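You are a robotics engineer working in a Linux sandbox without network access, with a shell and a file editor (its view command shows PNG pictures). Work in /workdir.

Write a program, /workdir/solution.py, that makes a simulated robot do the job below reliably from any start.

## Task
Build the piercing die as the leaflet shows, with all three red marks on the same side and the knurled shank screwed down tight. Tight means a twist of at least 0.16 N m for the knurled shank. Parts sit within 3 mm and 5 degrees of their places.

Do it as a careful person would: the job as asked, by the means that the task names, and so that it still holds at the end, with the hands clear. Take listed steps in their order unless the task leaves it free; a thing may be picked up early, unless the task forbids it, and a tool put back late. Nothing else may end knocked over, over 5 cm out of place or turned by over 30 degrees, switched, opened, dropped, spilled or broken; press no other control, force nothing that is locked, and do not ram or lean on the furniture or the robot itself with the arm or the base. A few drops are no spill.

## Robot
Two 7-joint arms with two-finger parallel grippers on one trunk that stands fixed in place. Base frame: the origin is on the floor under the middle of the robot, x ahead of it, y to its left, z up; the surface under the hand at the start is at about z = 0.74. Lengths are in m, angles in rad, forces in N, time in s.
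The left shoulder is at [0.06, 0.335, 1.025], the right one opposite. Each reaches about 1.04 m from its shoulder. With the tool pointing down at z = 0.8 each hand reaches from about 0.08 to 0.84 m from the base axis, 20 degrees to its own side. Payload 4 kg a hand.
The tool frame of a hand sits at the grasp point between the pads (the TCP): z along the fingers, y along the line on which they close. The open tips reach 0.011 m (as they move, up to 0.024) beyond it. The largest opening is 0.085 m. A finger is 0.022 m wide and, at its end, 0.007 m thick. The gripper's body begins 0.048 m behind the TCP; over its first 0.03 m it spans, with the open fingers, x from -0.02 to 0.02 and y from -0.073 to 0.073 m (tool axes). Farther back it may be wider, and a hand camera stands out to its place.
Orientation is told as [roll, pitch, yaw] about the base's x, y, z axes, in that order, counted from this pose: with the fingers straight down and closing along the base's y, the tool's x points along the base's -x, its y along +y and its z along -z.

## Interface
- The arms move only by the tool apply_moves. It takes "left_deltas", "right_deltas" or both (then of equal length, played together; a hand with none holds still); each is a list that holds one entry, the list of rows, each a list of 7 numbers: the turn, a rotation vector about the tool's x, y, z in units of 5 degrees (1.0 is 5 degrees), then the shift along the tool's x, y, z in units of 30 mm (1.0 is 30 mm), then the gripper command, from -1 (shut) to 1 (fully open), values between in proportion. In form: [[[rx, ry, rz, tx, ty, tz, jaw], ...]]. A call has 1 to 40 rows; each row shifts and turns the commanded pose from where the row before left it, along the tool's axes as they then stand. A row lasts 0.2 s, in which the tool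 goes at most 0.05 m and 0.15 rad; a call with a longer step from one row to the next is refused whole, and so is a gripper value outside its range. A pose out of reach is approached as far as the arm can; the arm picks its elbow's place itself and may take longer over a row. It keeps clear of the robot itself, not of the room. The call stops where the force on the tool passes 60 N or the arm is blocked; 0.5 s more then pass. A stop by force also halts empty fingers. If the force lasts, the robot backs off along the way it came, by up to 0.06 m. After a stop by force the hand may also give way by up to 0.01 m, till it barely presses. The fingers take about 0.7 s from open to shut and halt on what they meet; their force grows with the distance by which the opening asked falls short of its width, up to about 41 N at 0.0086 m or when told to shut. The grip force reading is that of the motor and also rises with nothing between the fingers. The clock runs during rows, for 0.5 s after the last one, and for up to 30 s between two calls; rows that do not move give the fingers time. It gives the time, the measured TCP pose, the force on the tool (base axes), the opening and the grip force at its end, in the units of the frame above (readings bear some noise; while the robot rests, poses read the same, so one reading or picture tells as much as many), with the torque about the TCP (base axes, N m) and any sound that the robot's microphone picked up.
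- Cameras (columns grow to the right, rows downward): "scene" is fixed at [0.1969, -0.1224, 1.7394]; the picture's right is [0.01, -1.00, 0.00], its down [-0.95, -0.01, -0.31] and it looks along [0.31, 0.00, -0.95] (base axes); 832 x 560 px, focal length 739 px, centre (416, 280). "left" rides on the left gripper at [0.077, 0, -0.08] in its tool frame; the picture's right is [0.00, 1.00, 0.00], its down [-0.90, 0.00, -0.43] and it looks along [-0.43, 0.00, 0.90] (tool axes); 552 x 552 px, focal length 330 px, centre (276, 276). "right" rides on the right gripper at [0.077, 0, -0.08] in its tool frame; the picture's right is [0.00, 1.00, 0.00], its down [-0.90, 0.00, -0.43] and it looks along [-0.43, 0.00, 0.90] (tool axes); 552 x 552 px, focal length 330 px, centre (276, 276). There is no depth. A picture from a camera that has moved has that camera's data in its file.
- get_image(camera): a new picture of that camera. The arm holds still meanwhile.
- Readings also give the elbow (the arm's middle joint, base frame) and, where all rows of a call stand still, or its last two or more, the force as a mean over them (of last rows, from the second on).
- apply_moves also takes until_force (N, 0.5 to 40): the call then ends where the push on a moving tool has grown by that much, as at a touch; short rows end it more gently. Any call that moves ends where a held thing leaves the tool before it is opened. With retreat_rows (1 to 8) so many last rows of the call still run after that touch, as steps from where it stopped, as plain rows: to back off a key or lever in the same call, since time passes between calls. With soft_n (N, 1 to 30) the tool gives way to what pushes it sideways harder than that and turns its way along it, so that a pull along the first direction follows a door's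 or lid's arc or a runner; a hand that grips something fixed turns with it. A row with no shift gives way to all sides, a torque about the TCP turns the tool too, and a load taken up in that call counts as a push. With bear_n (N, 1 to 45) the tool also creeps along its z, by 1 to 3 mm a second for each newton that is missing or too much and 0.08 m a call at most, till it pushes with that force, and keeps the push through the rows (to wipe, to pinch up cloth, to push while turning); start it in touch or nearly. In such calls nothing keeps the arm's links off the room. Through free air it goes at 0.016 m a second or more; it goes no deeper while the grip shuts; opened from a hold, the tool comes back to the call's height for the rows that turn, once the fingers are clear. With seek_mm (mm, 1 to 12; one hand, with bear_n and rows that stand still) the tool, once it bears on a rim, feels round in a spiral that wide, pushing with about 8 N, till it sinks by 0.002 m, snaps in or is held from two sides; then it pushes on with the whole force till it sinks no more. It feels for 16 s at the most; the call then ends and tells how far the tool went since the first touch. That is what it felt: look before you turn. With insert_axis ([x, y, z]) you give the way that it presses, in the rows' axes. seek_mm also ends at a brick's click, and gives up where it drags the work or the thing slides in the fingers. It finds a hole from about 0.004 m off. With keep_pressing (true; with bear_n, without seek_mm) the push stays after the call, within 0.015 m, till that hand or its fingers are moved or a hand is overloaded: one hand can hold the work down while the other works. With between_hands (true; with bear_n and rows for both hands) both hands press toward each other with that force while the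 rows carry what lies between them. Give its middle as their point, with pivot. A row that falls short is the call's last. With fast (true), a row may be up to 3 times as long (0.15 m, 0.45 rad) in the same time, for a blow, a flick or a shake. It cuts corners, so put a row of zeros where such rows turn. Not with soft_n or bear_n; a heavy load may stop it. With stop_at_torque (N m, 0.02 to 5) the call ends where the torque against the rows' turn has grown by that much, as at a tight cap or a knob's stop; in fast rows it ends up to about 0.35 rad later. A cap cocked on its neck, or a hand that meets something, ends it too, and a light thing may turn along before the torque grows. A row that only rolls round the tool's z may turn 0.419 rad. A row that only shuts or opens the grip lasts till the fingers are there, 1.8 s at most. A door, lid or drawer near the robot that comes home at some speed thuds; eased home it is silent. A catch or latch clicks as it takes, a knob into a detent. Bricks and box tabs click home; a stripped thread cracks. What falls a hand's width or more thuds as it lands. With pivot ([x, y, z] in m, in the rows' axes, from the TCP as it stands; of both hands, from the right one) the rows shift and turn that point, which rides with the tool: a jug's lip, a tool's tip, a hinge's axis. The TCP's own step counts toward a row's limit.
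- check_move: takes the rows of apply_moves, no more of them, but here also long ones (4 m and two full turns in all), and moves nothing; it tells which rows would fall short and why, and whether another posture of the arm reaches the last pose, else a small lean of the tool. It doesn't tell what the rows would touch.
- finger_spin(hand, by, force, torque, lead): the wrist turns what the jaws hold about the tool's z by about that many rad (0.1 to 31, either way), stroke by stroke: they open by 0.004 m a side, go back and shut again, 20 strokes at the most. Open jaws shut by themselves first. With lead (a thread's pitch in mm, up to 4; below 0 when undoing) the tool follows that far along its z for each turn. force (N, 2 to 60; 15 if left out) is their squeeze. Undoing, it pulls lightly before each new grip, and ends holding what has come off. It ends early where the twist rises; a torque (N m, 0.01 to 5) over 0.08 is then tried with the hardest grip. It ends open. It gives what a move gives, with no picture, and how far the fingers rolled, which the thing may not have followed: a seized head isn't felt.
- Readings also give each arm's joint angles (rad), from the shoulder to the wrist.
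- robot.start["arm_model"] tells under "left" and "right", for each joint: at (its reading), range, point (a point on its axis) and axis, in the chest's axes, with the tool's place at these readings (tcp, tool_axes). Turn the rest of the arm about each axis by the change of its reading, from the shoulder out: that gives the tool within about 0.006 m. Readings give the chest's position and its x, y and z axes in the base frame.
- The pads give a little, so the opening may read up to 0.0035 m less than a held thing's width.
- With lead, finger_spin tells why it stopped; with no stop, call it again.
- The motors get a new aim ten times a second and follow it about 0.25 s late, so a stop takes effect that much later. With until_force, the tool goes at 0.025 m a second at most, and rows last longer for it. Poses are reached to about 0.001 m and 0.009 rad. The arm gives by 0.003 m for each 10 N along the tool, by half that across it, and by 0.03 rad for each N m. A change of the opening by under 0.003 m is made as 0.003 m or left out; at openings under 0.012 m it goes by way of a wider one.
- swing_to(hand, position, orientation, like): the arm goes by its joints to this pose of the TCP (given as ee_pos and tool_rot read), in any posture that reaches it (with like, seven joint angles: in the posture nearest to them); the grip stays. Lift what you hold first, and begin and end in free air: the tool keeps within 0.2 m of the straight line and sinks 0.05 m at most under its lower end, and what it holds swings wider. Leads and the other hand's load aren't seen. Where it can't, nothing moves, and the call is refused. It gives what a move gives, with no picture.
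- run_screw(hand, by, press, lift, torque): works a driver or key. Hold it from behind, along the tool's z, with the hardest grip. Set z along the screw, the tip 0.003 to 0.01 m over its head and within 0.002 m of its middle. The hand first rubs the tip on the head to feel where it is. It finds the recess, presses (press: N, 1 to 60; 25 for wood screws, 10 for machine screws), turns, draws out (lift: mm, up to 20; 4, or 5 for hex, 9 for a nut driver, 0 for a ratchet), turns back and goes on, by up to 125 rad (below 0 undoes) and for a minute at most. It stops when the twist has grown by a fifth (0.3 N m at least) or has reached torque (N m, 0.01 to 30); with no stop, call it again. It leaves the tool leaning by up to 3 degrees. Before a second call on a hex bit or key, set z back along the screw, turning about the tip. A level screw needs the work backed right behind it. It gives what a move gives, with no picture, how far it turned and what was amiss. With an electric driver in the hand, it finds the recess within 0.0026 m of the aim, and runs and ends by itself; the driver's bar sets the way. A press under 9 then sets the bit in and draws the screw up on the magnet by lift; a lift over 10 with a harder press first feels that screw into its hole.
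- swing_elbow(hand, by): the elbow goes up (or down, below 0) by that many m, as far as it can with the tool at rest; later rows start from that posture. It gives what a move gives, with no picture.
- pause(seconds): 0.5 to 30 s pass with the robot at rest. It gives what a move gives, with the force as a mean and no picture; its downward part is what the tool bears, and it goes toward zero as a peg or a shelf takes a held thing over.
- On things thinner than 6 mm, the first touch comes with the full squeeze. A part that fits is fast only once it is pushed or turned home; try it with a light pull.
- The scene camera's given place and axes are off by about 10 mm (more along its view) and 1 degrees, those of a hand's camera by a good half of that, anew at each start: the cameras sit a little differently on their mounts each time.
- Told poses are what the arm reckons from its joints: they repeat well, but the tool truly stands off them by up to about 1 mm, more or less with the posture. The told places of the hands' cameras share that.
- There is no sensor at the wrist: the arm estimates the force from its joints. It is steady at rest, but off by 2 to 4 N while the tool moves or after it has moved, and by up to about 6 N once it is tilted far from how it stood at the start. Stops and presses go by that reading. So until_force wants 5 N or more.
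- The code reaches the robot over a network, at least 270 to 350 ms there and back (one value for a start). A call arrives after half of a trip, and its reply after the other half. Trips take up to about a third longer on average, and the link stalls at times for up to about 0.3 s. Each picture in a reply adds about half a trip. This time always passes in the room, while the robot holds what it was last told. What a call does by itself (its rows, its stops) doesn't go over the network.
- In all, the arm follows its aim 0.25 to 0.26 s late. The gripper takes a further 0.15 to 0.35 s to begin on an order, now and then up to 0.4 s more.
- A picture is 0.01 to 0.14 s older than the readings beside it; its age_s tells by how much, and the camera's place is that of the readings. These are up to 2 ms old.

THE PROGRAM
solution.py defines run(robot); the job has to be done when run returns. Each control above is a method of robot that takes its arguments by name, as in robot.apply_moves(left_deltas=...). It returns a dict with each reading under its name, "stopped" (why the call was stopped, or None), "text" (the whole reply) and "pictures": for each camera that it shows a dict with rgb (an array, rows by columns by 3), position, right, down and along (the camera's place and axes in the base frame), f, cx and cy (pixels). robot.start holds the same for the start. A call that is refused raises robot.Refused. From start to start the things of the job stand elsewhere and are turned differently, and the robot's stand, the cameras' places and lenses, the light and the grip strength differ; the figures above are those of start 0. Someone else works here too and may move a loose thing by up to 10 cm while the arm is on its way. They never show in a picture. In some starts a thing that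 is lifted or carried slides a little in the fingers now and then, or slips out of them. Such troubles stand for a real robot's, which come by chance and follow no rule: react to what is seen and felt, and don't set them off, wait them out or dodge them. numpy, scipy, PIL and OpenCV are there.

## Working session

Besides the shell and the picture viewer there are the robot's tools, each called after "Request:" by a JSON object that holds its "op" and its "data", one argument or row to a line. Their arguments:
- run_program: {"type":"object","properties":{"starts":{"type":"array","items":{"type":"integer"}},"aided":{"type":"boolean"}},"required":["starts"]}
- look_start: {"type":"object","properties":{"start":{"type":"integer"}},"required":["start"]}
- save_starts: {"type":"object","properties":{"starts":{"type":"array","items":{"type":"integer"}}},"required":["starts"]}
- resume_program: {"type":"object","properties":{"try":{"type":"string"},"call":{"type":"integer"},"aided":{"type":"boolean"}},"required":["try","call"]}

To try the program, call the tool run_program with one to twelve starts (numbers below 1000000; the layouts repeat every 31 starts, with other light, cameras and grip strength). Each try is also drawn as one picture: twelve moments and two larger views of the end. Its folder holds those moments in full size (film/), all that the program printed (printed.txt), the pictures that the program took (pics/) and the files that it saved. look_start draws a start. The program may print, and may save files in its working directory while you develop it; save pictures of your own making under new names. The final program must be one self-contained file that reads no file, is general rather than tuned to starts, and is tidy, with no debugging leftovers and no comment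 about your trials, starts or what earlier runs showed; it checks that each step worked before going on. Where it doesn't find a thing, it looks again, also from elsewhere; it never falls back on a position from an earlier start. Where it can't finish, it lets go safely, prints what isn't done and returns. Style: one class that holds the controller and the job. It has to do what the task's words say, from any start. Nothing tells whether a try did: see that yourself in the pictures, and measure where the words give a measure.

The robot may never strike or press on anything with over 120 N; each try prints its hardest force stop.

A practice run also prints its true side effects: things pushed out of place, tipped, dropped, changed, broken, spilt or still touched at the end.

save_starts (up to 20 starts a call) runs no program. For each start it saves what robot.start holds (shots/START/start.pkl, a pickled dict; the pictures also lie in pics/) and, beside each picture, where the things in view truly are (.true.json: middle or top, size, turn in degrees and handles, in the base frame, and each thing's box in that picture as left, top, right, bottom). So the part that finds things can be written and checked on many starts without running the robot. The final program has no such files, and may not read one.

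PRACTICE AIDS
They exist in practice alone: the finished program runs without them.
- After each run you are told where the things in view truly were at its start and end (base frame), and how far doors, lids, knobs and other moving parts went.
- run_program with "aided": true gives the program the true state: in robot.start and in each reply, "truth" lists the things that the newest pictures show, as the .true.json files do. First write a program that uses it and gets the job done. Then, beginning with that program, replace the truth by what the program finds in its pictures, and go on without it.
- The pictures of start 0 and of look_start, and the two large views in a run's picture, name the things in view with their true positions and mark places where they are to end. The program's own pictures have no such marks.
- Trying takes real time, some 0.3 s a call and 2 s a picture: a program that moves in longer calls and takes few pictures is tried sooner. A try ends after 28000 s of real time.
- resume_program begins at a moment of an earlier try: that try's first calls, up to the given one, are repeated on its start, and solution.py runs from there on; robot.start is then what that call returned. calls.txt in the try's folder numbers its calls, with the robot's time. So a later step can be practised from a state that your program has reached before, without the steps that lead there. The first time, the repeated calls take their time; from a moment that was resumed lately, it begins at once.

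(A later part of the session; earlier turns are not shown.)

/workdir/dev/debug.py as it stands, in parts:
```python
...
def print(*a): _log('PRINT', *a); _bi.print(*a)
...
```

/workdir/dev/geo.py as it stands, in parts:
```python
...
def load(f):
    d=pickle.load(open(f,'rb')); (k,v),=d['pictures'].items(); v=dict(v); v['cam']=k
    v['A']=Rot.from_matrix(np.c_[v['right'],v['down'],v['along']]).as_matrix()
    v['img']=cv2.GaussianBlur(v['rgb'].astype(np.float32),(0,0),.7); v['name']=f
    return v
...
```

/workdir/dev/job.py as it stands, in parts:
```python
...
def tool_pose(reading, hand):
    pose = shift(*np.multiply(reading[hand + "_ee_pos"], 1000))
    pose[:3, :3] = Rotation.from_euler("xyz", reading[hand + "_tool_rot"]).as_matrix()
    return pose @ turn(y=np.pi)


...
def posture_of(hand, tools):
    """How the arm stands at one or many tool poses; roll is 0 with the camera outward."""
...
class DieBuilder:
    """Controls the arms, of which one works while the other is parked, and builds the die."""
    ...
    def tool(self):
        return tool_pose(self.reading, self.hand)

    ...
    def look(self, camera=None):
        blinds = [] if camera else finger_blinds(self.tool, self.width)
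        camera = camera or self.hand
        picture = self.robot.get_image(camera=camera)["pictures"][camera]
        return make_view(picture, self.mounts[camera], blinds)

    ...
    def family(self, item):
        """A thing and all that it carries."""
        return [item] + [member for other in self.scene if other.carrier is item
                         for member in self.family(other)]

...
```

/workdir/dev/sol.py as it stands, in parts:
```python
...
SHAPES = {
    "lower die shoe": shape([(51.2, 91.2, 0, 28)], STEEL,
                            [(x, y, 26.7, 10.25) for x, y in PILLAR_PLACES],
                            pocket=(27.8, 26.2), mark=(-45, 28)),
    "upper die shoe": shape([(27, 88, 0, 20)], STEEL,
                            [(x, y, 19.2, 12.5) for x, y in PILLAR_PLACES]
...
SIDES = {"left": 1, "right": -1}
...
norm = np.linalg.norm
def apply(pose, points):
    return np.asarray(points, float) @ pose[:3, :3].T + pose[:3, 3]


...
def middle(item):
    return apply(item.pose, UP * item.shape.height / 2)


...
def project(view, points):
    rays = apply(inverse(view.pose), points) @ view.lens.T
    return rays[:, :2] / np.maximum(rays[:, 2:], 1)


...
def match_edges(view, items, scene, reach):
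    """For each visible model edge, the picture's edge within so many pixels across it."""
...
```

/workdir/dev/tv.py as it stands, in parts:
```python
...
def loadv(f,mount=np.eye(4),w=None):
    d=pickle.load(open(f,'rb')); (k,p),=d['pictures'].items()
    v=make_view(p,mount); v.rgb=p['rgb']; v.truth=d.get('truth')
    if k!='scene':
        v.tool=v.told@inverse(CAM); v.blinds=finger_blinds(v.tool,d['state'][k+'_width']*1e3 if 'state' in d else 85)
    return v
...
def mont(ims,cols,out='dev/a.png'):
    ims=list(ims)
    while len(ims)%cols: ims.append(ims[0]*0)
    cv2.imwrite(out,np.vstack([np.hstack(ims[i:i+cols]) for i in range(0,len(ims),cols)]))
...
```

```bash
cd /workdir && cat > dev/lg.sh <<'E'
#!/bin/sh
# lg.sh run : compact log
sed 's/\["stopped.* in row \([0-9]*\) (.* hand): the force on the tool changed.*/S\1/; s/apply_moves//; s/{.until_force.: \([0-9]*\)}/uf\1/; s/ [0-9.]*s$//; s/  */ /g; s/\[ /[/g; s/ die shoe//; s/guide //; s/piercing //; s/knurled //; s/ die / /' runs/$1/log.txt | awk '/^ pic/{p="@"$5; next} {print NR, p, $0; p=""}' | cut -c1-${W:-170}
E
chmod +x dev/lg.sh; dev/lg.sh 008_start0 | grep -v check | sed -n '/== spring/,$p' | grep -v "track .* True.*q \[\(0.[89]\|1.0\)" | head -52
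```

```text
178   plan == spring t344 left cost 0.73 grip 0.00 w33/53 | lean 5 roll -0.1 str 477 bend 0.7 | lean 5 roll 0.0 str 669 bend 1.2 q []
182   #173 t356 uf10 left [0.4724, 0.0671, 0.8223] F [0.0, -0.5, 1.2] w 0.0533 
184 @177  measure_held None foot moved [-0.6 -0.1 0.5] turned [-0.7 0.1 0.3] ERR [0.2 0.3 0.8] t1 y-15.0 q [0.74, 'max', 0.85, 60]
186   #179 t373 uf8 left [0.5298, -0.1679, 0.8306] F [-1.3, 1.7, 2.5] w 0.0329 
189   standing_proud spring 0.2 off [-0.2 -0.3 0.2] [-0. -0. -0.] ERR [0.4 0.4 0.2] t0 y-15.0 q [0.93]
190   plan == spring t377 left cost 0.06 grip 0.00 w33/53 | lean 0 roll -0.1 str 444 bend 0.7 | lean 0 roll -0.1 str 609 bend 1.1 q []
194   #186 t385 uf10 left [0.4064, 0.0787, 0.8222] F [0.0, -3.2, 2.0] w 0.0533 
196 @190  measure_held None foot moved [-0.2 -0.2 -0.3] turned [-0. 0.6 0. ] ERR [-0.1 -0.1 -0.2] t0 y-15.0 q [0.77, 'max', 0.77, 60]
198   #192 t401 uf8 left [0.5312, -0.0352, 0.8304] F [-1.1, -2.7, 4.3] w 0.0329 
201   standing_proud spring 0.2 off [0.2 0.1 0.2] [-0. -0. 0.] ERR [0.3 -0.3 0.2] t0 y-15.0 q [0.91]
217   plan == upper t405 left cost 1.12 grip 0.00 w54/74 | lean 5 roll -1.4 str 717 bend 1.4 | lean 5 roll -0.9 str 636 bend 1.1 q []
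222   #216 t422 uf10 left [0.6674, -0.0489, 0.7782] F [1.0, -2.0, 0.9] w 0.0744 
224 @220  measure_held None foot moved [0.1 -0.7 -0.6] turned [0. -0.2 -0. ] ERR [0. 0.2 -0.8] t0 y0.0 q [0.85]
225   #222 t434 uf8 left [0.5297, -0.099, 0.8439] F [1.5, -1.6, 0.6] w 0.054 
228   standing_proud upper -1.2 off [-0. 0.8 -1.2] [0. 0. 0.2] ERR [0.1 0.6 -1.2] t0 y0.0 q [0.92]
233   plan == bush t437 left cost 0.95 grip 0.00 w35/55 | lean 0 roll 0.1 str 415 bend 0.6 | lean 0 roll 0.0 str 705 bend 1.5 q []
237   #233 t447 uf10 left [0.4174, 0.1419, 0.8012] F [0.9, -1.6, -0.9] w 0.0547 
239 @237  measure_held None foot moved [-0.1 -0.4 -0.3] turned [0. -0.4 -0. ] ERR [-0.3 -0. -0.4] t0 y-30.0 q [0.85, 'max', 0.92, 60]
241   #239 t461 uf8 left [0.5304, -0.1669, 0.8699] F [-0.6, -0.5, 3.8] w 0.036 
244   standing_proud bush 0.3 off [0.1 0.1 0.3] [-0. 0. 0.] ERR [0.6 -0.1 0.3] t0 y-30.0 q [0.95]
245   plan == bush t464 left cost 0.36 grip 0.00 w35/55 | lean 0 roll -0.1 str 400 bend 0.5 | lean 0 roll -0.1 str 618 bend 1.1 q []
249   #246 t473 uf10 left [0.4301, 0.2097, 0.8007] F [0.4, -0.9, 2.1] w 0.0552 
251 @250  measure_held None foot moved [-0.1 -0.5 -0.2] turned [-0. -0.2 0. ] ERR [0.2 0.6 -1.2] t0 y-30.0 q [0.83, 'max', 0.86, 60]
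253   #252 t487 uf8 left [0.531, -0.036, 0.8694] F [-1.2, -1.7, 3.2] w 0.036 
255 @255  track lower True [531. -101.2 754. ] t0.0 y-0.2 ERR [1. -1.2 -0. ] t0 y0.0 q [0.73]
256   standing_proud bush 0.5 off [-0. 0. 0.5] [-0. -0. -0.] ERR [0.2 -0.1 0.5] t0 y-30.0 q [0.96]
292   plan == punch t490 right cost 1.99 grip 0.52 w13/33 | lean 15 roll -0.3 str 447 bend 0.4 | lean 15 roll 0.1 str 478 bend 0.6 q []
296   #295 t518 uf10 right [0.5692, -0.2608, 0.812] F [0.2, -0.7, 1.2] w 0.0329 
298 @299  measure_held None foot moved [-23.8 2.4 -3.8] turned [-2.6 -23.8 0.4] ERR [-9.9 -7.9 -5.5] t1 y30.0 q [0.58, 'max', 0.72, 60]
300   track upper True [531.3 -102.3 836. ] t0.0 y-0.1 ERR [1.3 -1.3 0. ] t0 y0.0 q [0.71]
302 @301  measure_held None foot moved [0.1 -0.2 0.1] turned [0. 0. 0.] ERR [-7.7 -6.5 -10.8] t24 y31.0 q [0.84, 'max', 0.88, 60]
305   #303 t534 uf8 right [0.529, -0.094, 0.9068] F [0.6, -0.3, -1.1] w 0.0127 S7
306   #304 t537 uf25 right [0.5288, -0.0944, 0.8722] F [1.5, 0.1, 4.9] w 0.0127 
310   standing_proud punch None off [0.1 0. 0. ] [-0. 0. 0.] ERR [-18.3 -9.5 -20. ] t87 y25.0 q [0.59, 'max', 0.59, 22]
315   standing_proud punch -0.5 off [0.1 0.1 -0.5] [-0. 0. -0.] ERR [-17.8 -9.7 -20.5] t87 y25.0 q [0.64, 'max', 0.64, 22]
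316   plan == punch t545 right cost 0.32 grip 0.00 w13/33 | lean 0 roll 0.1 str 519 bend 0.8 | lean 0 roll 0.6 str 549 bend 1.0 q []
319   track punch False [570. -309.5 769.1] t0.0 y-6.9 ERR [-0. -1.5 -0.9] t0 y-7.0 q [0.35]
321 @316  spot punch True [573.7 -309.6 780.1] t0.1 y0.1 ERR [3.7 -1.6 10.1] t0 y-7.0 q [0.97]
323 @318  spot punch False [573.7 -309.6 780.1] t0.1 y0.1 ERR [3.7 -1.6 10.1] t0 y-7.0 q [0.5]
325 @320  spot punch True [558.5 -296.9 787.9] t0.0 y0.0 ERR [-11.5 11.1 17.9] t0 y-7.0 q [0.88]
327 @322  spot punch False [558.5 -296.9 787.9] t0.0 y0.0 ERR [-11.5 11.1 17.9] t0 y-7.0 q [0.58]
329 @324  spot punch False [570. -309.5 769.1] t0.0 y-6.9 ERR [-0. -1.5 -0.9] t0 y-7.0 q [0.52]
331 @326  spot punch True [568. -305.9 780.6] t0.3 y-0.3 ERR [-2. 2.1 10.6] t0 y-7.0 q [0.76]
333 @328  spot punch False [568. -305.9 780.6] t0.3 y-0.3 ERR [-2. 2.1 10.6] t0 y-7.0 q [0.46]
335 @330  spot punch True [798.6 -499.3 764. ] t0.2 y0.0 ERR [234.6 -143.3 -6. ] t0 y-7.0 q [0.65]
337 @332  spot punch False [798.6 -499.3 764. ] t0.2 y0.0 ERR [234.6 -143.3 -6. ] t0 y-7.0 q [0.0]
339 @334  spot punch True [560.3 -366.2 785.8] t0.7 y-0.0 ERR [-3.7 -10.2 15.8] t0 y-7.0 q [0.76]
341 @336  spot punch False [560.3 -366.2 785.8] t0.7 y-0.0 ERR [-3.7 -10.2 15.8] t0 y-7.0 q [0.58]
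343 @338  spot punch True [555.5 -79.9 846.6] t86.6 y-154.9 ERR [-1.5 -2.9 -3.4] t87 y25.0 q [0.91]
345 @340  spot punch True [557.1 -76.7 849.3] t85.7 y-151.0 ERR [0.1 0.3 -0.7] t87 y25.0 q [0.7]
347 @342  spot punch True [557.5 -77.9 850.1] t84.7 y-153.9 ERR [0.5 -0.9 0.1] t87 y25.0 q [0.83]
349  PRINT Trying again: the punch had been moved.
```

```bash
cd /workdir && for s in 25 6 2; do echo "--- $s"; W=260 dev/lg.sh 008_start$s | grep -v "other arm" | grep -B5 -A3 PRINT | head -34; done
```

```text
--- 25
338   plan == bush t480 left cost 0.97 grip 0.15 w35/55 | lean 0 roll -0.1 str 644 bend 1.1 | lean 0 roll -0.0 str 709 bend 1.5 q []
340 @346  track pillar board True [699. 182. 750.] t0.0 y-26.1 ERR [0. 0. -0.] t0 y-26.0 q [1.0]
341   track bush True [699.2 259.9 774. ] t0.0 y-26.1 ERR [0.2 -0.1 -0. ] t0 y-26.0 q [0.98]
342   #347 t494 uf10 left [0.6948, 0.261, 0.8023] F [1.7, 0.2, 1.3] w 0.0553 
343   #350 t500 {} left [0.6825, 0.103, 0.902] F [0.4, 0.7, 0.6] w 0.0 ['stopped in row 8 (left hand): the held thing left the tool; the commanded pose is now the measured one']
344  PRINT Trying again: the bush slipped out of the fingers.
346 @354  spot bush True [682.3 -111.2 850.6] t0.1 y-1.9 ERR [2.3 4.8 8.6] t0 y-60.0 q [0.98]
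348 @358  spot bush False [682.3 -111.2 850.6] t0.1 y-1.9 ERR [2.3 4.8 8.6] t0 y-60.0 q [0.5]
350 @360  spot bush True [706.4 137.7 771.7] t0.1 y0.0 ERR [17.4 -3.3 -2.3] t0 y-37.0 q [1.0]
--- 6
46   track shank True [800.1 -2.6 762.5] t109.5 y162.1 ERR [-0.9 0.4 -0.5] t110 y-19.0 q [0.76]
75   plan == block t133 right cost 1.85 grip 0.41 w54/74 | lean 10 roll -0.6 str 597 bend 0.8 | lean 10 roll -0.7 str 715 bend 1.3 q []
77 @71  track punch board True [688.5 -132.5 751. ] t0.0 y-5.9 ERR [-0.5 0.5 -1. ] t0 y-6.0 q [0.89]
78   track block True [644.1 -72.4 773. ] t0.0 y-5.9 ERR [-0.9 0.6 -1. ] t0 y-6.0 q [0.99]
79   #72 t151 uf10 right [0.6418, -0.0723, 0.7932] F [-0.8, -0.8, 1.9] w 0.0745 
80  PRINT Trying again: the arm did not reach its pose.
82 @82  spot block True [683.5 97.8 781. ] t0.0 y0.5 ERR [2.5 -2.2 6. ] t6 y0.0 q [0.97]
84 @84  spot block True [680.7 99.6 773.7] t0.0 y1.1 ERR [-0.3 -0.4 -1.3] t6 y0.0 q [0.76]
86 @86  spot block True [679.7 99. 774.8] t0.0 y-1.2 ERR [-1.3 -1. -0.2] t6 y0.0 q [0.74]
--
102   plan == insert t204 left cost 1.89 grip 0.47 w13/33 | lean 10 roll -0.1 str 711 bend 1.2 | lean 10 roll 0.1 str 615 bend 0.9 q []
104 @105  track punch board True [689.4 -133.8 751. ] t0.0 y-5.7 ERR [0.4 -0.8 -1. ] t0 y-6.0 q [0.84]
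105   track insert True [712.5 -65.3 773. ] t0.0 y-5.7 ERR [0.5 -0.3 -1. ] t0 y-6.0 q [0.99]
106   #106 t211 uf10 left [0.7096, -0.0631, 0.7995] F [0.7, -0.5, 1.5] w 0.0336 
107   #109 t216 {} left [0.6916, 0.0644, 0.8491] F [-1.4, -2.8, -0.5] w 0.0 ['stopped in row 7 (left hand): the held thing left the tool; the commanded pose is now the measured one']
108  PRINT Trying again: the insert slipped out of the fingers.
110 @113  spot insert False [695. 63. 822.1] t0.3 y159.1 ERR [-11. 20. 47.1] t90 y76.0 q [0.56]
112 @115  spot insert True [691.1 -158.6 770.7] t0.1 y-0.0 ERR [-10.9 2.4 -3.3] t0 y-6.0 q [1.0]
114 @118  spot insert False [691.1 -158.6 770.7] t0.1 y-0.0 ERR [-10.9 2.4 -3.3] t0 y-6.0 q [0.13]
--- 2
328 @316  measure_held None foot moved [-1.9 -0.3 0. ] turned [0.2 -0.8 -0. ] ERR [-5.5 4.5 3.5] t11 y-42.0 q [0.73, 'max', 0.76, 60]
329   track lower True [580.8 -99.7 754. ] t0.0 y0.3 ERR [0.8 0.3 0. ] t0 y0.0 q [0.94]
330   #318 t415 uf8 left [0.5922, -0.0407, 0.8572] F [-0.6, 1.3, -0.5] w 0.0195 S4
332 @320  measure_held None foot moved [9.5 1.3 -1.6] turned [-1.2 9.4 0.3] ERR [-5.3 5.4 1.6] t12 y-42.0 q [0.68, 'max', 0.77, 60]
333   track lower True [581.1 -99.6 754. ] t0.0 y0.4 ERR [1.1 0.4 0. ] t0 y0.0 q [0.95]
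334  PRINT Trying again: the arm did not reach its pose.
336 @327  spot pillar True [665.8 -24.5 749. ] t89.9 y105.9 ERR [-0.2 -1.5 -1. ] t90 y-74.0 q [0.95]
338 @329  spot pillar True [666.8 -23.3 750.8] t91.2 y106.0 ERR [0.8 -0.3 0.8] t90 y-74.0 q [0.9]
340 @331  spot pillar True [666. -22.5 749.4] t89.9 y-74.3 ERR [-0. 0.5 -0.6] t90 y-74.0 q [0.95]
--
348   track lower False [581.1 -99.6 754. ] t0.0 y0.4 ERR [1.1 0.4 0. ] t0 y0.0 q [0.66]
350 @341  spot lower True [581.1 -100.6 754.9] t0.1 y0.2 ERR [1.1 -0.6 0.9] t0 y0.0 q [0.91]
352 @343  spot lower True [580.8 -100.5 754.8] t0.1 y0.3 ERR [0.8 -0.5 0.8] t0 y0.0 q [0.93]
354 @345  spot lower True [581.2 -99.9 754.3] t0.1 y0.2 ERR [1.2 0.1 0.3] t0 y0.0 q [0.83]
355   track lower True [580.8 -100.3 754.1] t0.0 y0.2 ERR [0.8 -0.3 0.1] t0 y0.0 q [0.85]
356  PRINT Trying again: the arm did not reach its pose.
358 @352  spot pillar True [582.7 -161.2 817.9] t0.3 y0.6 ERR [2.7 4.8 9.9] t0 y-30.0 q [0.81]
360 @355  spot pillar False [582.7 -161.2 817.9] t0.3 y0.6 ERR [2.7 4.8 9.9] t0 y-30.0 q [0.59]
362 @357  spot pillar True [848.6 -243. 752. ] t88.8 y-101.3 ERR [268.6 -77. -56. ] t0 y-30.0 q [0.79]
```

```bash
cd /workdir && cat >> dev/tv.py <<'E'
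import copy,os,functools
@functools.lru_cache(4)
def trace(run):
    T=pickle.load(open(f'runs/{run}/trace.pkl','rb')); return T
class Fake:
    class Refused(Exception): pass
    def __init__(s,st): s.start=st
    def check_move(s,**k): return {'text':'ok'}
def at(run,i):
    """job state just before picture i, and its view"""
    T=trace(run); name,kw,r,st=T[i]; n=sum(1 for t in T[1:i+1] if not isinstance(t[2],str))
    cam=kw['camera']; f=f'runs/{run}/pics/{n:03d}_{cam}.png'
    if not os.path.exists(f): f=f'runs/{run}/pics/{i:03d}_{cam}.png'
    p=dict(r['pictures'][cam]); p['rgb']=cv2.imread(f)[...,::-1].copy()
    j=DieBuilder(Fake(T[0][2])); vars(j).update(copy.deepcopy(st))
    for it in j.scene: it.shape=SHAPES[it.kind]
    j.robot.get_image=lambda camera:{'pictures':{camera:p}}
    v=j.look('scene' if cam=='scene' else None); v.rgb=p['rgb']; v.truth=r.get('truth')
    return j,v
def pics(run): return [i for i,t in enumerate(trace(run)) if t[0]=='get_image']
def zoom(v,items,scene,centre,half=70,size=440,label='',raw=False):
    c=np.clip(project(v,np.array([centre]))[0],0,830).astype(int); sc=size/(2*half+1)
    im=cv2.getRectSubPix(v.rgb[...,::-1].copy(),(2*half+1,)*2,tuple(map(float,c))); im=(255*(im/255.)**.75).astype(np.uint8)
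    im=cv2.resize(im,(size,size),interpolation=cv2.INTER_CUBIC)
    for it in ([] if raw else items):
        m=match_edges(v,[it],scene,1.25)
        if m:
            for u,s in zip((project(v,m.points)-c+half+.5)*sc,m.strength): cv2.circle(im,(int(u[0]),int(u[1])),1,(0,255,0) if s>.5 else (0,0,255),-1)
    cv2.putText(im,label,(4,14),0,.45,(0,255,255),1); return im
E
cat > dev/t5.py <<'E'
from tv import *
ims=[]
for run,idx in(('008_start0',(136,151,177,237,299,301)),('008_start2',(316,320))):
    for i in idx:
        i=min(pics(run),key=lambda k:abs(k-i)); j,v=at(run,i); p=j.held.part
        ims.append(zoom(v,[p],j.scene,middle(p),125,440,f'{run} {i} {p.kind}'))
mont(ims,4)
E
python dev/t5.py; ls runs/008_start1/pics | wc -l;  dev/lg.sh 008_start2 | grep -v check | sed -n '/== pillar/,$p' | grep -v "track .* True.*q \[\(0.[89]\|1.0\)" | head -16; dev/lg.sh 008_start6 | grep shank | head -5
```

```text
440
282   plan == pillar t269 right cost 1.89 grip 0.00 w20/40 | lean 20 roll 0.1 str 702 bend 1.0 | lean 20 roll 0.6 str 463 bend 0.5 q []
286   #272 t327 uf10 right [0.7055, 0.1354, 0.8325] F [-1.6, -1.4, -0.7] w 0.04 
288 @276  measure_held None foot moved [1.5 0.4 0.2] turned [-0.1 0.7 -0. ] ERR [0.5 -0.1 -0.4] t0 y-30.0 q [0.95]
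290   #278 t339 uf8 right [0.5769, -0.1692, 0.8351] F [-1.4, -1.1, 2.5] w 0.0195 
293   standing_proud pillar 0.3 off [-0.2 0.1 0.3] [-0. -0. -0.] ERR [0.2 -0.1 -0.2] t0 y-30.0 q [0.94]
294   plan == pillar t342 left cost 0.48 grip 0.00 w20/40 | lean 0 roll -0.1 str 707 bend 1.4 | lean 0 roll 0.1 str 649 bend 1.2 q []
298   #287 t358 uf10 left [0.7419, 0.1905, 0.8354] F [0.6, 2.5, 2.1] w 0.04 
300 @291  measure_held None foot moved [0.8 0.3 -2. ] turned [-0.4 1.1 0. ] ERR [0.5 0.5 0.9] t1 y-45.0 q [0.4, 'max', 0.65, 60]
302   #293 t371 uf8 left [0.5814, -0.0348, 0.838] F [1.2, 0.6, 6.3] w 0.0195 
303   #294 t372 uf25 left [0.5814, -0.0348, 0.838] F [-3.3, 3.9, 20.2] w 0.0195 
305 @296  measure_held None foot moved [1.8 -0.4 -3.7] turned [0.2 1.9 0. ] ERR [-0.3 1.7 4.4] t1 y-45.0 q [0.69, 'max', 0.77, 60]
308 @298  measure_held None foot moved [0.6 -0.3 0. ] turned [0. 0.3 0. ] ERR [0.5 1.2 4.6] t2 y-45.0 q [0.78, 'max', 0.81, 60]
310   #300 t384 uf8 left [0.5819, -0.0352, 0.8378] F [0.2, 0.9, 0.6] w 0.0195 S8
311   #301 t385 uf25 left [0.5823, -0.0352, 0.8378] F [-5.6, 4.8, 17.9] w 0.0195 
313 @303  measure_held None foot moved [-0.2 0.1 0. ] turned [-0. -0.1 0. ] ERR [-0.1 1.6 4.3] t1 y-43.0 q [0.71, 'max', 0.75, 60]
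316 @305  measure_held None foot moved [5.5 0.5 3.7] turned [-0.6 9.3 0.2] ERR [-4.2 4.1 -0.5] t0 y-43.0 q [0.62, 'max', 0.81, 60]
8   spot shank True [845.1 -19.2 763.2] t0.5 y-0.0 ERR [-11.9 1.8 -5.8] t0 y-14.0 q [0.97]
43 @38  spot shank True [800.2 -2. 761.9] t109.2 y162.7 ERR [-0.8 1. -1.1] t110 y-19.0 q [0.8]
45 @40  spot shank True [800. -3. 762.] t109.9 y162.9 ERR [-1. -0. -1.] t110 y-19.0 q [0.96]
46   track shank True [800.1 -2.6 762.5] t109.5 y162.1 ERR [-0.9 0.4 -0.5] t110 y-19.0 q [0.76][ WARN:0@0.360] global loadsave.cpp:275 findDecoder imread_('runs/008_start0/pics/151_left.png'): can't open/read file: check file path/integrity
Traceback (most recent call last):
  File "/workdir/dev/t5.py", line 5, in <module>
    i=min(pics(run),key=lambda k:abs(k-i)); j,v=at(run,i); p=j.held.part
                                                ~~^^^^^^^
  File "/workdir/dev/tv.py", line 36, in at
    p=dict(r['pictures'][cam]); p['rgb']=cv2.imread(f)[...,::-1].copy()
                                         ~~~~~~~~~~~~~^^^^^^^^^^
TypeError: 'NoneType' object is not subscriptable
```

View /workdir/dev/a.png

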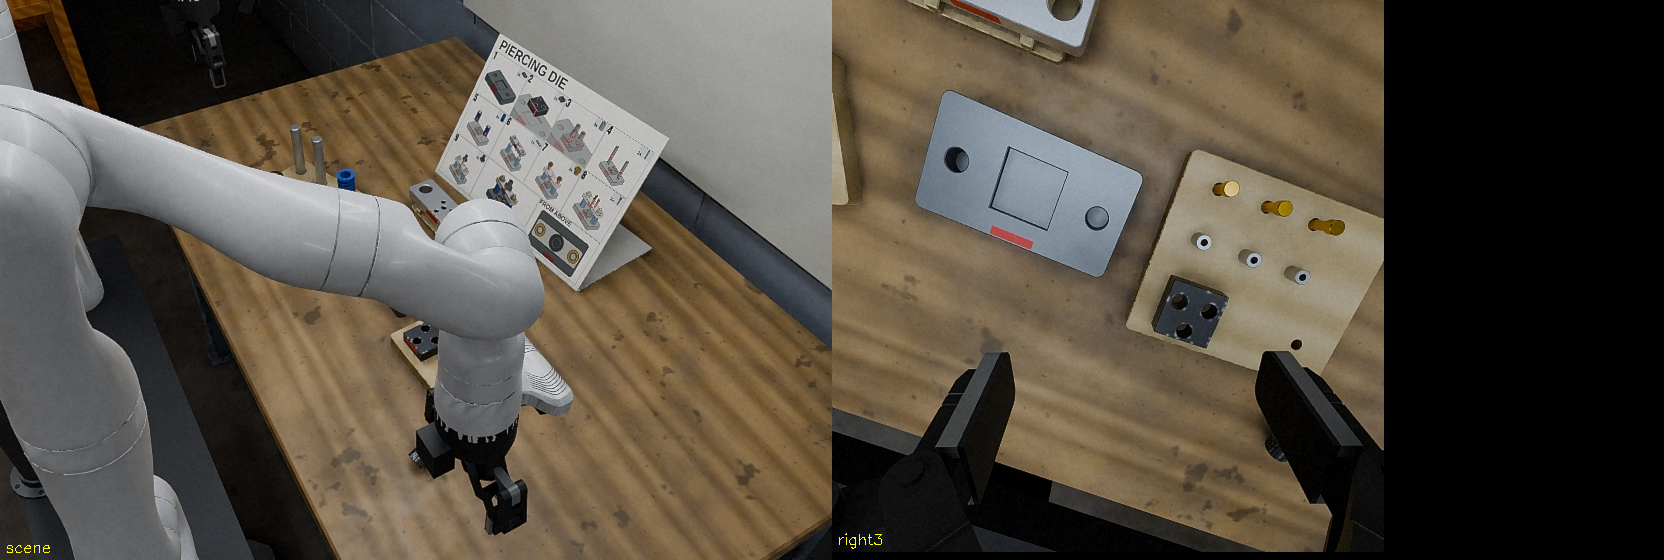

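```bash
cd /workdir && ls runs/008_start0/pics/*.png | xargs -n1 basename | tr '\n' ' '; echo; grep "  pic" runs/008_start0/log.txt | awk '{printf "%s ", $2}'; echo; grep -c "  pic" runs/008_start1/log.txt; sed -n 50,62p runs/008_start0/calls.txt
```

```text
000_left.png 000_right.png 000_scene.png 008_scene.png 011_right.png 013_right.png 016_right.png 018_right.png 023_left.png 025_left.png 028_left.png 030_left.png 033_left.png 036_left.png 039_left.png 042_left.png 046_right.png 049_right.png 052_right.png 054_right.png 057_scene.png 060_right.png 062_right.png 065_right.png 067_right.png 070_right.png 072_right.png 076_right.png 082_right.png 087_right.png 091_right.png 096_right.png 101_right.png 105_right.png 110_right.png 115_right.png 119_right.png 122_right.png 124_right.png 127_right.png 130_right.png 136_right.png 141_right.png 144_right.png 150_right.png 155_right.png 159_right.png 164_right.png 170_right.png 176_left.png 181_left.png 187_left.png 203_left.png 209_left.png 214_left.png 217_left.png 223_left.png 228_left.png 247_left.png 249_left.png 255_left.png 260_left.png 267_left.png 273_left.png 278_left.png 281_left.png 287_left.png 292_left.png 332_right.png 337_right.png 339_right.png 346_right.png 348_right.png 349_right.png 352_right.png 355_right.png 357_right.png 359_scene.png 361_right.png 363_right.png 365_right.png 368_right.png 370_right.png 372_right.png 374_right.png 376_right.png 378_right.png 381_right.png 383_right.png 
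6 8 10 12 14 17 19 21 23 25 27 29 31 34 36 38 40 42 44 46 48 50 52 54 57 62 67 70 75 79 83 87 92 95 98 100 102 105 110 115 118 123 128 131 136 141 146 151 156 172 177 182 185 190 195 213 215 220 225 232 237 242 245 250 255 294 299 301 307 309 310 313 316 318 320 322 324 326 328 330 332 334 336 338 340 342 
217
50 160.8 s get_image
51 165.2 s apply_moves
52 165.5 s get_image
53 170.2 s apply_moves
54 170.5 s get_image
55 172.1 s check_move
56 175.8 s apply_moves
57 176.1 s get_image
58 179.3 s apply_moves
59 181.4 s apply_moves
60 183.1 s apply_moves
61 185.9 s apply_moves
62 186.3 s get_image
```

```bash
cd /workdir && python - <<'E'
s=open('dev/tv.py').read()
a=s.index("    T=trace(run); name,kw"); b=s.index("    p=dict(r['pictures']")
s=s[:a]+'''    T=trace(run); name,kw,r,st=T[i]; cam=kw['camera']
    f=sorted((f for f in glob.glob(f'runs/{run}/pics/*.png') if '/000_' not in f),key=lambda f:int(os.path.basename(f).split('_')[0]))[pics(run).index(i)]
'''+s[b:]
open('dev/tv.py','w').write(s)
E
python dev/t5.py
```

```text
(no output)
```

View /workdir/dev/a.png

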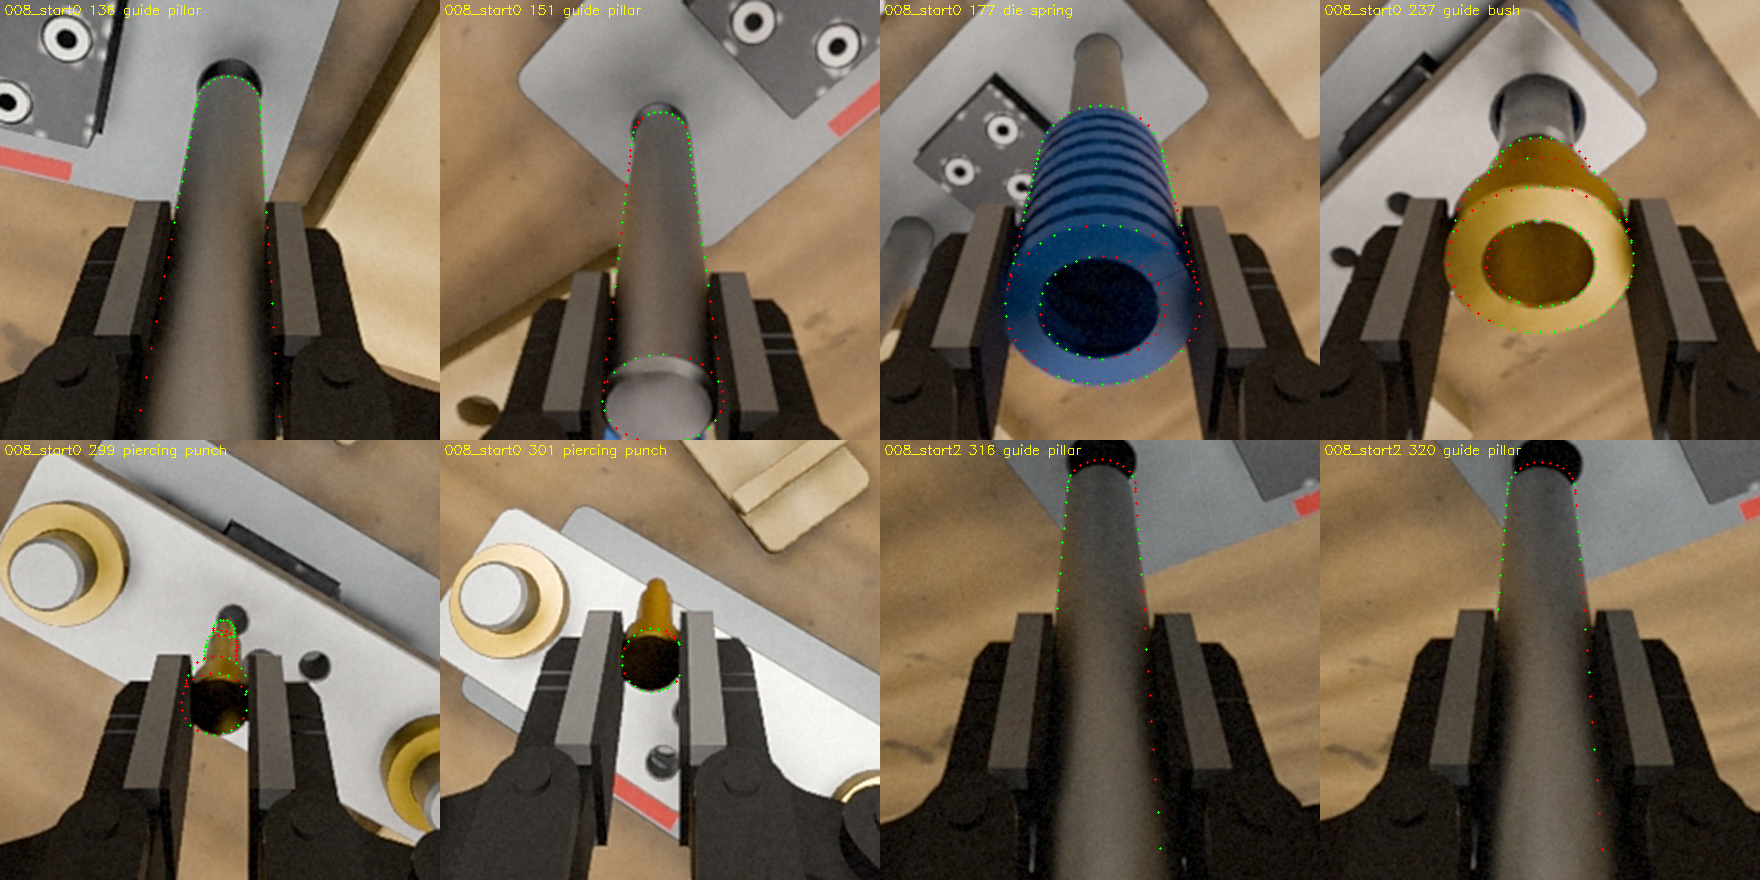

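```bash
cd /workdir && cat > dev/slides.py <<'E'
from tv import *
for run in sorted(os.path.basename(r) for a in sys.argv[1:] for r in glob.glob(f'runs/{a}*')):
    T=trace(run); o=[]; fresh=False
    for i,(name,kw,r,st) in enumerate(T):
        if name=='apply_moves' and not isinstance(r,str):
            rows=list(kw.values())[0][0]
            if len(rows)==1 and rows[0][6]==-1 and not any(rows[0][:6]): fresh=True
            if r['stopped'] and 'left the' in r['stopped']: o.append('SLIP@%d'%i)
        if name=='get_image' and st['held'] and fresh:
            fresh=False; p=st['held'].part; tool=tool_pose(st['reading'],st['hand'])
            C=[t for t in r.get('truth',[]) if t['name']==p.kind]
            if not C: o.append(p.kind.split()[1][:3]+'?'); continue
            t=min(C,key=lambda t:norm(np.multiply(t['centre'],1e3)-middle(p)))
            e=(np.multiply(t['centre'],1e3)-middle(p))@tool[:3,:3]; tl=min(t['tilt'],180-t['tilt'])
            o.append(p.kind.split()[1][:3]+('@%d%s t%d'%(i,np.round(e,1),tl) if norm(e)>2 or tl>1 else ''))
    print(run,' '.join(o))
E
python dev/slides.py 008; W=200 dev/lg.sh 008_start4 | grep -v check | sed -n '/== insert/,$p' | grep -v "track lower True.*q \[\(0.[89]\|1.0\)" | sed -n 9,34p
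```

```text
008_start0 blo ins ins ins pil pil spr spr die bus bus pun
008_start1 blo ins ins ins pil pil spr spr die@771[ 0.5 -0.9 -2. ] t0
008_start2 blo ins ins ins pil pil pil
008_start23 
008_start25 blo ins ins ins pil pil spr spr@294[-0.8 -0.4  1.9] t0 die@316[ 2.4 -0.2 -0. ] t0 bus SLIP@350
008_start4 blo ins ins
008_start5 blo ins ins ins pil pil spr spr die@245[-0.2  0.4 -2. ] t0 bus bus pun
008_start6 blo@94[ 2.7 -1.6 -0.4] t6 SLIP@109
81   #76 t213 uf8 right [0.5431, -0.0327, 0.815] F [0.0, -0.8, 1.0] w 0.0141 S4
83 @78  measure_held None foot moved [0.2 -0. 0. ] turned [0. 0. 0.] ERR [-1.1 -1.2 -2.6] t3 y15.0 q [0.89]
85   track block True [530.9 -49.8 772. ] t0.0 y0.4 ERR [0.9 0.2 -0. ] t0 y0.0 q [0.89]
86   #80 t218 uf8 right [0.5421, -0.0338, 0.8145] F [-0.4, -0.7, 0.5] w 0.0141 S5
88 @82  measure_held None foot moved [-0.1 -0. -0.1] turned [-0. 0.1 0. ] ERR [-1.1 -0.8 -1.9] t2 y15.0 q [0.89]
90   track block True [531. -49.9 772. ] t0.0 y0.5 ERR [1. 0.1 -0. ] t0 y0.0 q [0.8]
91   #84 t224 uf8 right [0.5451, -0.032, 0.8151] F [-1.0, 0.1, 2.2] w 0.0141 S4
93 @86  measure_held None foot moved [0.1 0. -0. ] turned [0. 0.1 -0. ] ERR [-1.4 -1.5 -2.3] t2 y15.0 q [0.89]
95   track block True [531.2 -49.9 772. ] t0.0 y0.4 ERR [1.2 0.1 -0. ] t0 y0.0 q [0.88]
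96   #88 t229 uf8 right [0.5408, -0.0336, 0.8133] F [1.5, 0.1, 0.3] w 0.0141 S5
97   #89 t231 uf25 right [0.5408, -0.0335, 0.8091] F [-0.8, 0.1, 3.4] w 0.0141 S8
100   track block True [531.5 -49.9 772. ] t0.0 y0.7 ERR [1.5 0.1 -0. ] t0 y0.0 q [0.99]
101   standing_proud insert -0.5 off [0.1 -0. -0.5] [0. 0. 0.] ERR [0.9 -0. -0.5] t0 y30.0 q [1.0]
102   plan == insert t235 right cost 0.31 grip 0.00 w13/33 | lean 0 roll -0.1 str 543 bend 0.8 | lean 0 roll 0.5 str 559 bend 0.9 q []
104 @95  track punch board True [574.4 -269.7 751.1] t0.0 y4.5 ERR [1.4 -0.7 -0.9] t0 y4.0 q [0.78]
105   track insert True [588.6 -246.4 773.1] t0.0 y4.5 ERR [1.6 -0.4 -0.9] t0 y4.0 q [0.95]
106   #96 t243 uf10 right [0.5895, -0.2456, 0.7968] F [0.0, 0.4, 1.2] w 0.034 
108 @100  measure_held None foot moved [-1. 0.5 -0.1] turned [-0. 0.2 -0. ] ERR [0.5 -0.2 -0.1] t1 y60.0 q [0.94]
110   track block True [531.4 -50.3 772. ] t0.0 y0.3 ERR [1.4 -0.3 -0. ] t0 y0.0 q [0.92]
111   #102 t253 uf8 right [0.5404, -0.0632, 0.8084] F [-0.2, -0.5, -0.8] w 0.0137 S6
112   #103 t255 uf25 right [0.5404, -0.0632, 0.8084] F [-0.5, -0.4, 0.1] w 0.0137 S6
114 @105  measure_held None foot moved [0.2 -0.3 0.1] turned [-0. 0.2 0. ] ERR [1.3 -0.5 -0.1] t1 y60.0 q [0.88]
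116   track block True [531.4 -50.3 772. ] t0.0 y0.3 ERR [1.4 -0.3 -0. ] t0 y0.0 q [0.95]
117   #107 t260 uf8 right [0.541, -0.0633, 0.8133] F [-0.4, 0.5, -0.1] w 0.0137 S4
119 @109  measure_held None foot moved [-0. 0.1 0.1] turned [-0. 0.2 -0. ] ERR [0.5 -0.9 -0.3] t0 y60.0 q [0.9]
121   track block True [531.7 -50.1 772. ] t0.0 y0.2 ERR [1.7 -0.1 -0. ] t0 y0.0 q [0.92]
```

```bash
cd /workdir && cat > dev/calls.py <<'E'
from tv import *
T=trace(sys.argv[1])
for i in range(int(sys.argv[2]),min(len(T),int(sys.argv[3])+1)):
    n,kw,r,st=T[i]
    if n in('get_image','check_move') or isinstance(r,str): print(i,n,r if isinstance(r,str) else r['text'][:150] if n=='check_move' else ''); continue
    h=kw.get('hand') or list(kw)[0].split('_')[0]
    if h not in SIDES: h='right'
    rows=np.array(kw[h+'_deltas'][0]) if n=='apply_moves' else np.zeros((0,7))
    print(i,n[:5],h[0],len(rows),kw.get('until_force',''),r['t'],r[h+'_ee_pos'],r[h+'_tool_rot'],'F',r[h+'_wrist_force'],'w',r[h+'_width'],'str %.0f'%posture_of(h,tool_pose(r,h)).stretch,np.round(r[h+'_joint angles'],2) if len(sys.argv)>4 else '',(r['stopped'] or '')[:70])
E
python dev/calls.py 008_start6 66 79 j; dev/lg.sh 008_start1 | grep -B3 -A8 "pillar board False" | head -24;  dev/lg.sh 008_start5 | grep -B2 -A8 "lower False" | head -16; dev/lg.sh 008_start23 | grep shank | head -8
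```

```text
66 check_move left hand would fall short: row 5, 6, 7 (row 5: the arm would meet the other arm; short by 0.056 m and 0.017 rad; another posture of the arm reaches t
67 check_move every row is in reach
68 check_move left hand would fall short: row 5, 6, 7, 8, 9 (row 5: the arm would meet the other arm; short by 0.071 m and 0.017 rad; another posture of the arm rea
69 check_move left hand would fall short: row 5, 6, 7, 8, 9 (row 5: the arm would meet the other arm; short by 0.08 m and 0.209 rad; another posture of the arm reac
70 apply r 12  147.2 [0.6418, -0.072, 0.8394] [0.002, 0.174, 3.042] F [0.1, -0.4, 0.0] w 0.0745 str 605 [ 0.51  0.86  0.1   1.24  0.02  0.9  -0.56] 
71 get_image 
72 apply r 11 10 150.8 [0.6418, -0.0723, 0.7932] [0.004, 0.174, 3.042] F [-0.8, -0.8, 1.9] w 0.0745 str 598 [ 0.51  0.92  0.1   1.27  0.02  0.81 -0.57] 
73 apply r 1  153.1 [0.6413, -0.0723, 0.793] [0.004, 0.173, 3.042] F [0.7, 2.4, 1.7] w 0.0539 str 598 [ 0.51  0.92  0.1   1.27  0.02  0.81 -0.57] 
74 apply r 4  154.7 [0.6414, -0.0726, 0.8186] [0.002, 0.171, 3.042] F [-1.9, -0.4, -4.7] w 0.0539 str 601 [ 0.51  0.88  0.1   1.25  0.02  0.86 -0.56] 
75 apply r 9  157.3 [0.6772, 0.0984, 0.8062] [0.003, 0.173, 3.141] F [0.2, 0.0, -6.9] w 0.0539 str 717 [ 0.67  1.24  0.1   0.49  0.01  1.28 -0.65] 
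76 apply r 1  158.4 [0.6786, 0.0997, 0.8151] [0.0, 0.176, -3.135] F [0.1, 0.8, -4.5] w 0.0539 str 718 [ 0.67  1.23  0.1   0.48  0.01  1.29 -0.64] 
77 apply r 1  160.2 [0.6786, 0.0997, 0.8152] [0.0, 0.176, -3.135] F [-1.2, 1.0, 0.1] w 0.0615 str 718 [ 0.67  1.23  0.1   0.48  0.01  1.29 -0.64] 
78 apply r 1  161.4 [0.6786, 0.099, 0.839] [0.0, 0.176, -3.135] F [-1.3, 0.2, 0.6] w 0.0615 str 722 [ 0.67  1.22  0.1   0.43  0.01  1.35 -0.63] 
79 apply r 26  168.1 [0.3984, -0.4509, 1.0271] [-0.003, 0.005, 3.138] F [-0.1, 1.0, 0.8] w 0.0853 str 474 [-0.18  0.14  0.2   1.77 -0.04  1.23  0.39] 
1   #1 t7 swing_to {'hand': 'left', 'position': [0.4, 0.45, 1.03], 'orientation': [0, 0, 3.141592653589793], 'like': [0.3, 0.15, 0, 1.85, 0, 1.15, 0.3]} left [0.3999, 0.4
2   #3 t16 swing_to {'hand': 'right', 'position': [0.4, -0.45, 1.03], 'orientation': [0, 0, 3.141592653589793], 'like': [-0.3, 0.15, 0, 1.85, 0, 1.15, 0.3]} right [0.4, -
4 @6  spot lower False [0. 0. 14.] t0.0 y0.0 q [0.55]
5   spot pillar board False [0. 0. 10.] t0.0 y0.0 ERR [-529. -367. -740.] t0 y21.0 q [0.37]
6   spot upper False [0. 0. 10.] t0.0 y0.0 ERR [-720. -183. -760.] t0 y2.0 q [0.59, 0.53]
7   spot punch board False [0. 0. 12.] t0.0 y0.0 q [0.41]
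8   spot shank True [448.7 -242.6 758.9] t110.7 y-170.8 ERR [6.7 7.4 -3.1] t109 y214.0 q [0.85]
10 @9  spot lower False [0. 0. 14.] t0.0 y0.0 ERR [-580. -100. -740.] t0 y0.0 q [0.44]
11   spot pillar board False [0. 0. 10.] t0.0 y0.0 ERR [-529. -367. -740.] t0 y21.0 q [0.23]
12   spot upper False [0. 0. 10.] t0.0 y0.0 ERR [-720. -183. -760.] t0 y2.0 q [0.35, 0.4]
13   spot punch board True [591.9 -138.4 754.6] t1.2 y4.0 ERR [5.9 -6.4 2.6] t0 y3.0 q [0.99]
15 @11  spot lower True [581.4 89.5 753.9] t0.4 y0.5 ERR [1.4 -10.5 -0.1] t0 y0.0 q [0.97]
16   spot pillar board False [0. 0. 10.] t0.0 y0.0 q [0.25]
17   spot upper True [720.7 175.9 766.9] t0.8 y2.7 ERR [0.7 -7.1 -3.1] t0 y2.0 q [0.92, 0.92]
19 @13  spot pillar board False [0. 0. 10.] t0.0 y0.0 ERR [-529. -367. -740.] t0 y21.0 q [0.19]
21 @16  spot pillar board True [515.5 368.3 736.5] t0.6 y21.2 ERR [-13.5 1.3 -13.5] t0 y21.0 q [0.87]
23 @19  spot lower True [589. 103.4 754.9] t0.5 y0.6 ERR [9. 3.4 0.9] t0 y0.0 q [0.96]
25 @21  spot lower True [587.8 94.9 756.3] t1.2 y0.5 ERR [7.8 -5.1 2.3] t0 y0.0 q [0.96]
27 @23  spot lower True [579.9 90.6 753.9] t0.3 y0.6 ERR [-0.1 -9.4 -0.1] t0 y0.0 q [0.98]
29 @25  spot lower True [571.5 96.1 754.2] t0.5 y0.6 ERR [-8.5 -3.9 0.2] t0 y0.0 q [0.96]
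30   mount [-7.8 -2.4 -0.4] [-0.1 -6.3 7.1] [580.2 99.8 740. ] 0.0019 misfit 0.56
32 @28  spot lower True [580.8 110.7 739.9] t0.3 y0.7 ERR [0.8 10.7 -14.1] t0 y0.0 q [1.0]
34 @30  spot lower True [571.3 106.3 739.5] t1.0 y0.6 ERR [-8.7 6.3 -14.5] t0 y0.0 q [0.95]
--
273   #274 t464 uf8 left [0.5797, -0.0339, 0.8843] F [-0.3, 0.1, -0.4] w 0.0347 S11
274   #275 t466 uf25 left [0.5809, -0.0346, 0.8698] F [-3.6, 2.5, 10.3] w 0.0347 
276 @278  track lower False [580.3 -99.9 754. ] t0.0 y0.1 ERR [0.3 0.1 -0. ] t0 y0.0 q [0.64]
277   standing_proud bush -1.0 off [0.1 -0.2 -1. ] [0. 0. -0.] ERR [-0.6 0.9 -1. ] t0 y0.0 q [0.87]
278   check right hand would fall short: row 6, 7 (row 6: the arm would meet the other arm; short by 0.064 m and 0.105 rad; no clear posture reaches the last pose from he
279   check right hand would fall short: row 6, 7 (row 6: the arm would meet the other arm; short by 0.063 m and 0.105 rad; no clear posture reaches the last pose from he
280   check right hand would fall short: row 6, 7 (row 6: the arm would meet the other arm; short by 0.064 m and 0.105 rad; no clear posture reaches the last pose from he
281   check right hand would fall short: row 6, 7 (row 6: the arm would meet the other arm; short by 0.064 m and 0.105 rad; no clear posture reaches the last pose from he
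282   check right hand would fall short: row 6, 7 (row 6: the arm would meet the other arm; short by 0.063 m and 0.105 rad; no clear posture reaches the last pose from he
283   check right hand would fall short: row 6, 7 (row 6: the arm would meet the other arm; short by 0.064 m and 0.105 rad; no clear posture reaches the last pose from he
284   check right hand would fall short: row 6, 7 (row 6: the arm would meet the other arm; short by 0.063 m and 0.105 rad; no clear posture reaches the last pose from he
--
331   #333 t504 uf10 right [0.7104, -0.2707, 0.8116] F [-2.5, -2.7, 1.9] w 0.0331 
333 @337  measure_held None foot moved [-0.9 -0.6 -0.1] turned [0.1 -0. -0.1] ERR [-0.7 0.3 -0.5] t1 y240.0 q [0.68, 'max', 0.73, 60]
334   track lower False [580.3 -99.9 754. ] t0.0 y0.1 ERR [0.3 0.1 -0. ] t0 y0.0 q [0.63]
336 @339  spot lower False [580.3 -99.9 754. ] t0.0 y0.1 ERR [0.3 0.1 -0. ] t0 y0.0 q [0.62]
8   spot shank True [484.1 -133.5 765.3] t40.0 y146.7 ERR [1.1 -12.5 1.3] t41 y140.0 q [0.82]
73 @69  spot shank False [484.1 -133.5 765.3] t40.0 y146.7 ERR [1.1 -12.5 1.3] t41 y140.0 q [0.53]
75 @71  spot shank True [481.7 -121.2 758.9] t42.1 y146.0 ERR [-1.3 -0.2 -5.1] t41 y140.0 q [0.88]
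77 @73  spot shank False [481.7 -121.2 758.9] t42.1 y146.0 ERR [-1.3 -0.2 -5.1] t41 y140.0 q [0.51]
79 @75  spot shank True [484.2 -133.7 764.3] t39.8 y147.0 ERR [1.2 -12.7 0.3] t41 y140.0 q [0.83]
81 @77  spot shank False [484.2 -133.7 764.3] t39.8 y147.0 ERR [1.2 -12.7 0.3] t41 y140.0 q [0.55]
83 @79  spot shank True [483.4 -120.6 762.8] t41.2 y148.4 ERR [0.4 0.4 -1.2] t41 y140.0 q [0.86]
85 @81  spot shank False [483.4 -120.6 762.8] t41.2 y148.4 ERR [0.4 0.4 -1.2] t41 y140.0 q [0.56]
```

```bash
cd /workdir && dev/lg.sh 008_start1 | grep -A6 "track pillar board False" | head -7; cat > dev/t5.py <<'E'
from tv import *
ims=[]
for a in sys.argv[1:]:
    run,i,kind,half=a.split(':'); run=run.replace('_','_start')
    i=min(pics(run),key=lambda k:abs(k-int(i))); j,v=at(run,i)
    if kind=='held': p=j.held.part
    else:
        n=int(kind[-1]) if kind[-1].isdigit() else 0
        p=[t for t in j.scene if kind.rstrip('012').replace('_',' ') in t.kind][n]
    if half=='0':
        c=apply(v.pose,[0,0,100]); ims.append(zoom(v,j.scene,j.scene,c,275,560,f'{run} {i}'))
    else: ims.append(zoom(v,j.family(p),j.scene,middle(p),abs(int(half)),560,f'{run} {i} {p.kind}',int(half)<0))
mont(ims,3)
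E
python dev/t5.py 008_5:278:lower:0 008_5:339:lower:0 008_1:$(dev/lg.sh 008_start1 | grep "track pillar board False" | head -1 | sed 's/.*@\([0-9]*\).*/\1/'):lower:0 008_23:69:shank:-90 008_23:73:shank:-90 008_0:313:punch1:0
```

```text
781 @779  track pillar board False [527.6 367. 749.7] t0.0 y20.8 ERR [-1.4 0. -0.3] t0 y21.0 q [0.61]
783 @782  spot pillar board True [438.9 409.6 749.8] t0.3 y-159.2 ERR [-90.1 42.6 -0.2] t0 y21.0 q [0.75]
785 @784  spot pillar board True [439.3 410.4 750.2] t0.0 y-159.3 ERR [-89.7 43.4 0.2] t0 y21.0 q [0.68]
787 @786  spot pillar board True [439.4 410.4 750. ] t0.0 y-159.2 ERR [-89.6 43.4 0. ] t0 y21.0 q [0.72]
788   track pillar board False [439.4 410.4 750. ] t0.0 y-159.2 ERR [-89.6 43.4 0. ] t0 y21.0 q [0.68]
790 @788  spot pillar board False [527.6 367. 749.7] t0.0 y20.8 ERR [-1.4 0. -0.3] t0 y21.0 q [0.45]
792 @790  spot pillar board True [439.9 410.1 750.5] t0.2 y-159.2 ERR [-89.1 43.1 0.5] t0 y21.0 q [0.74]
```

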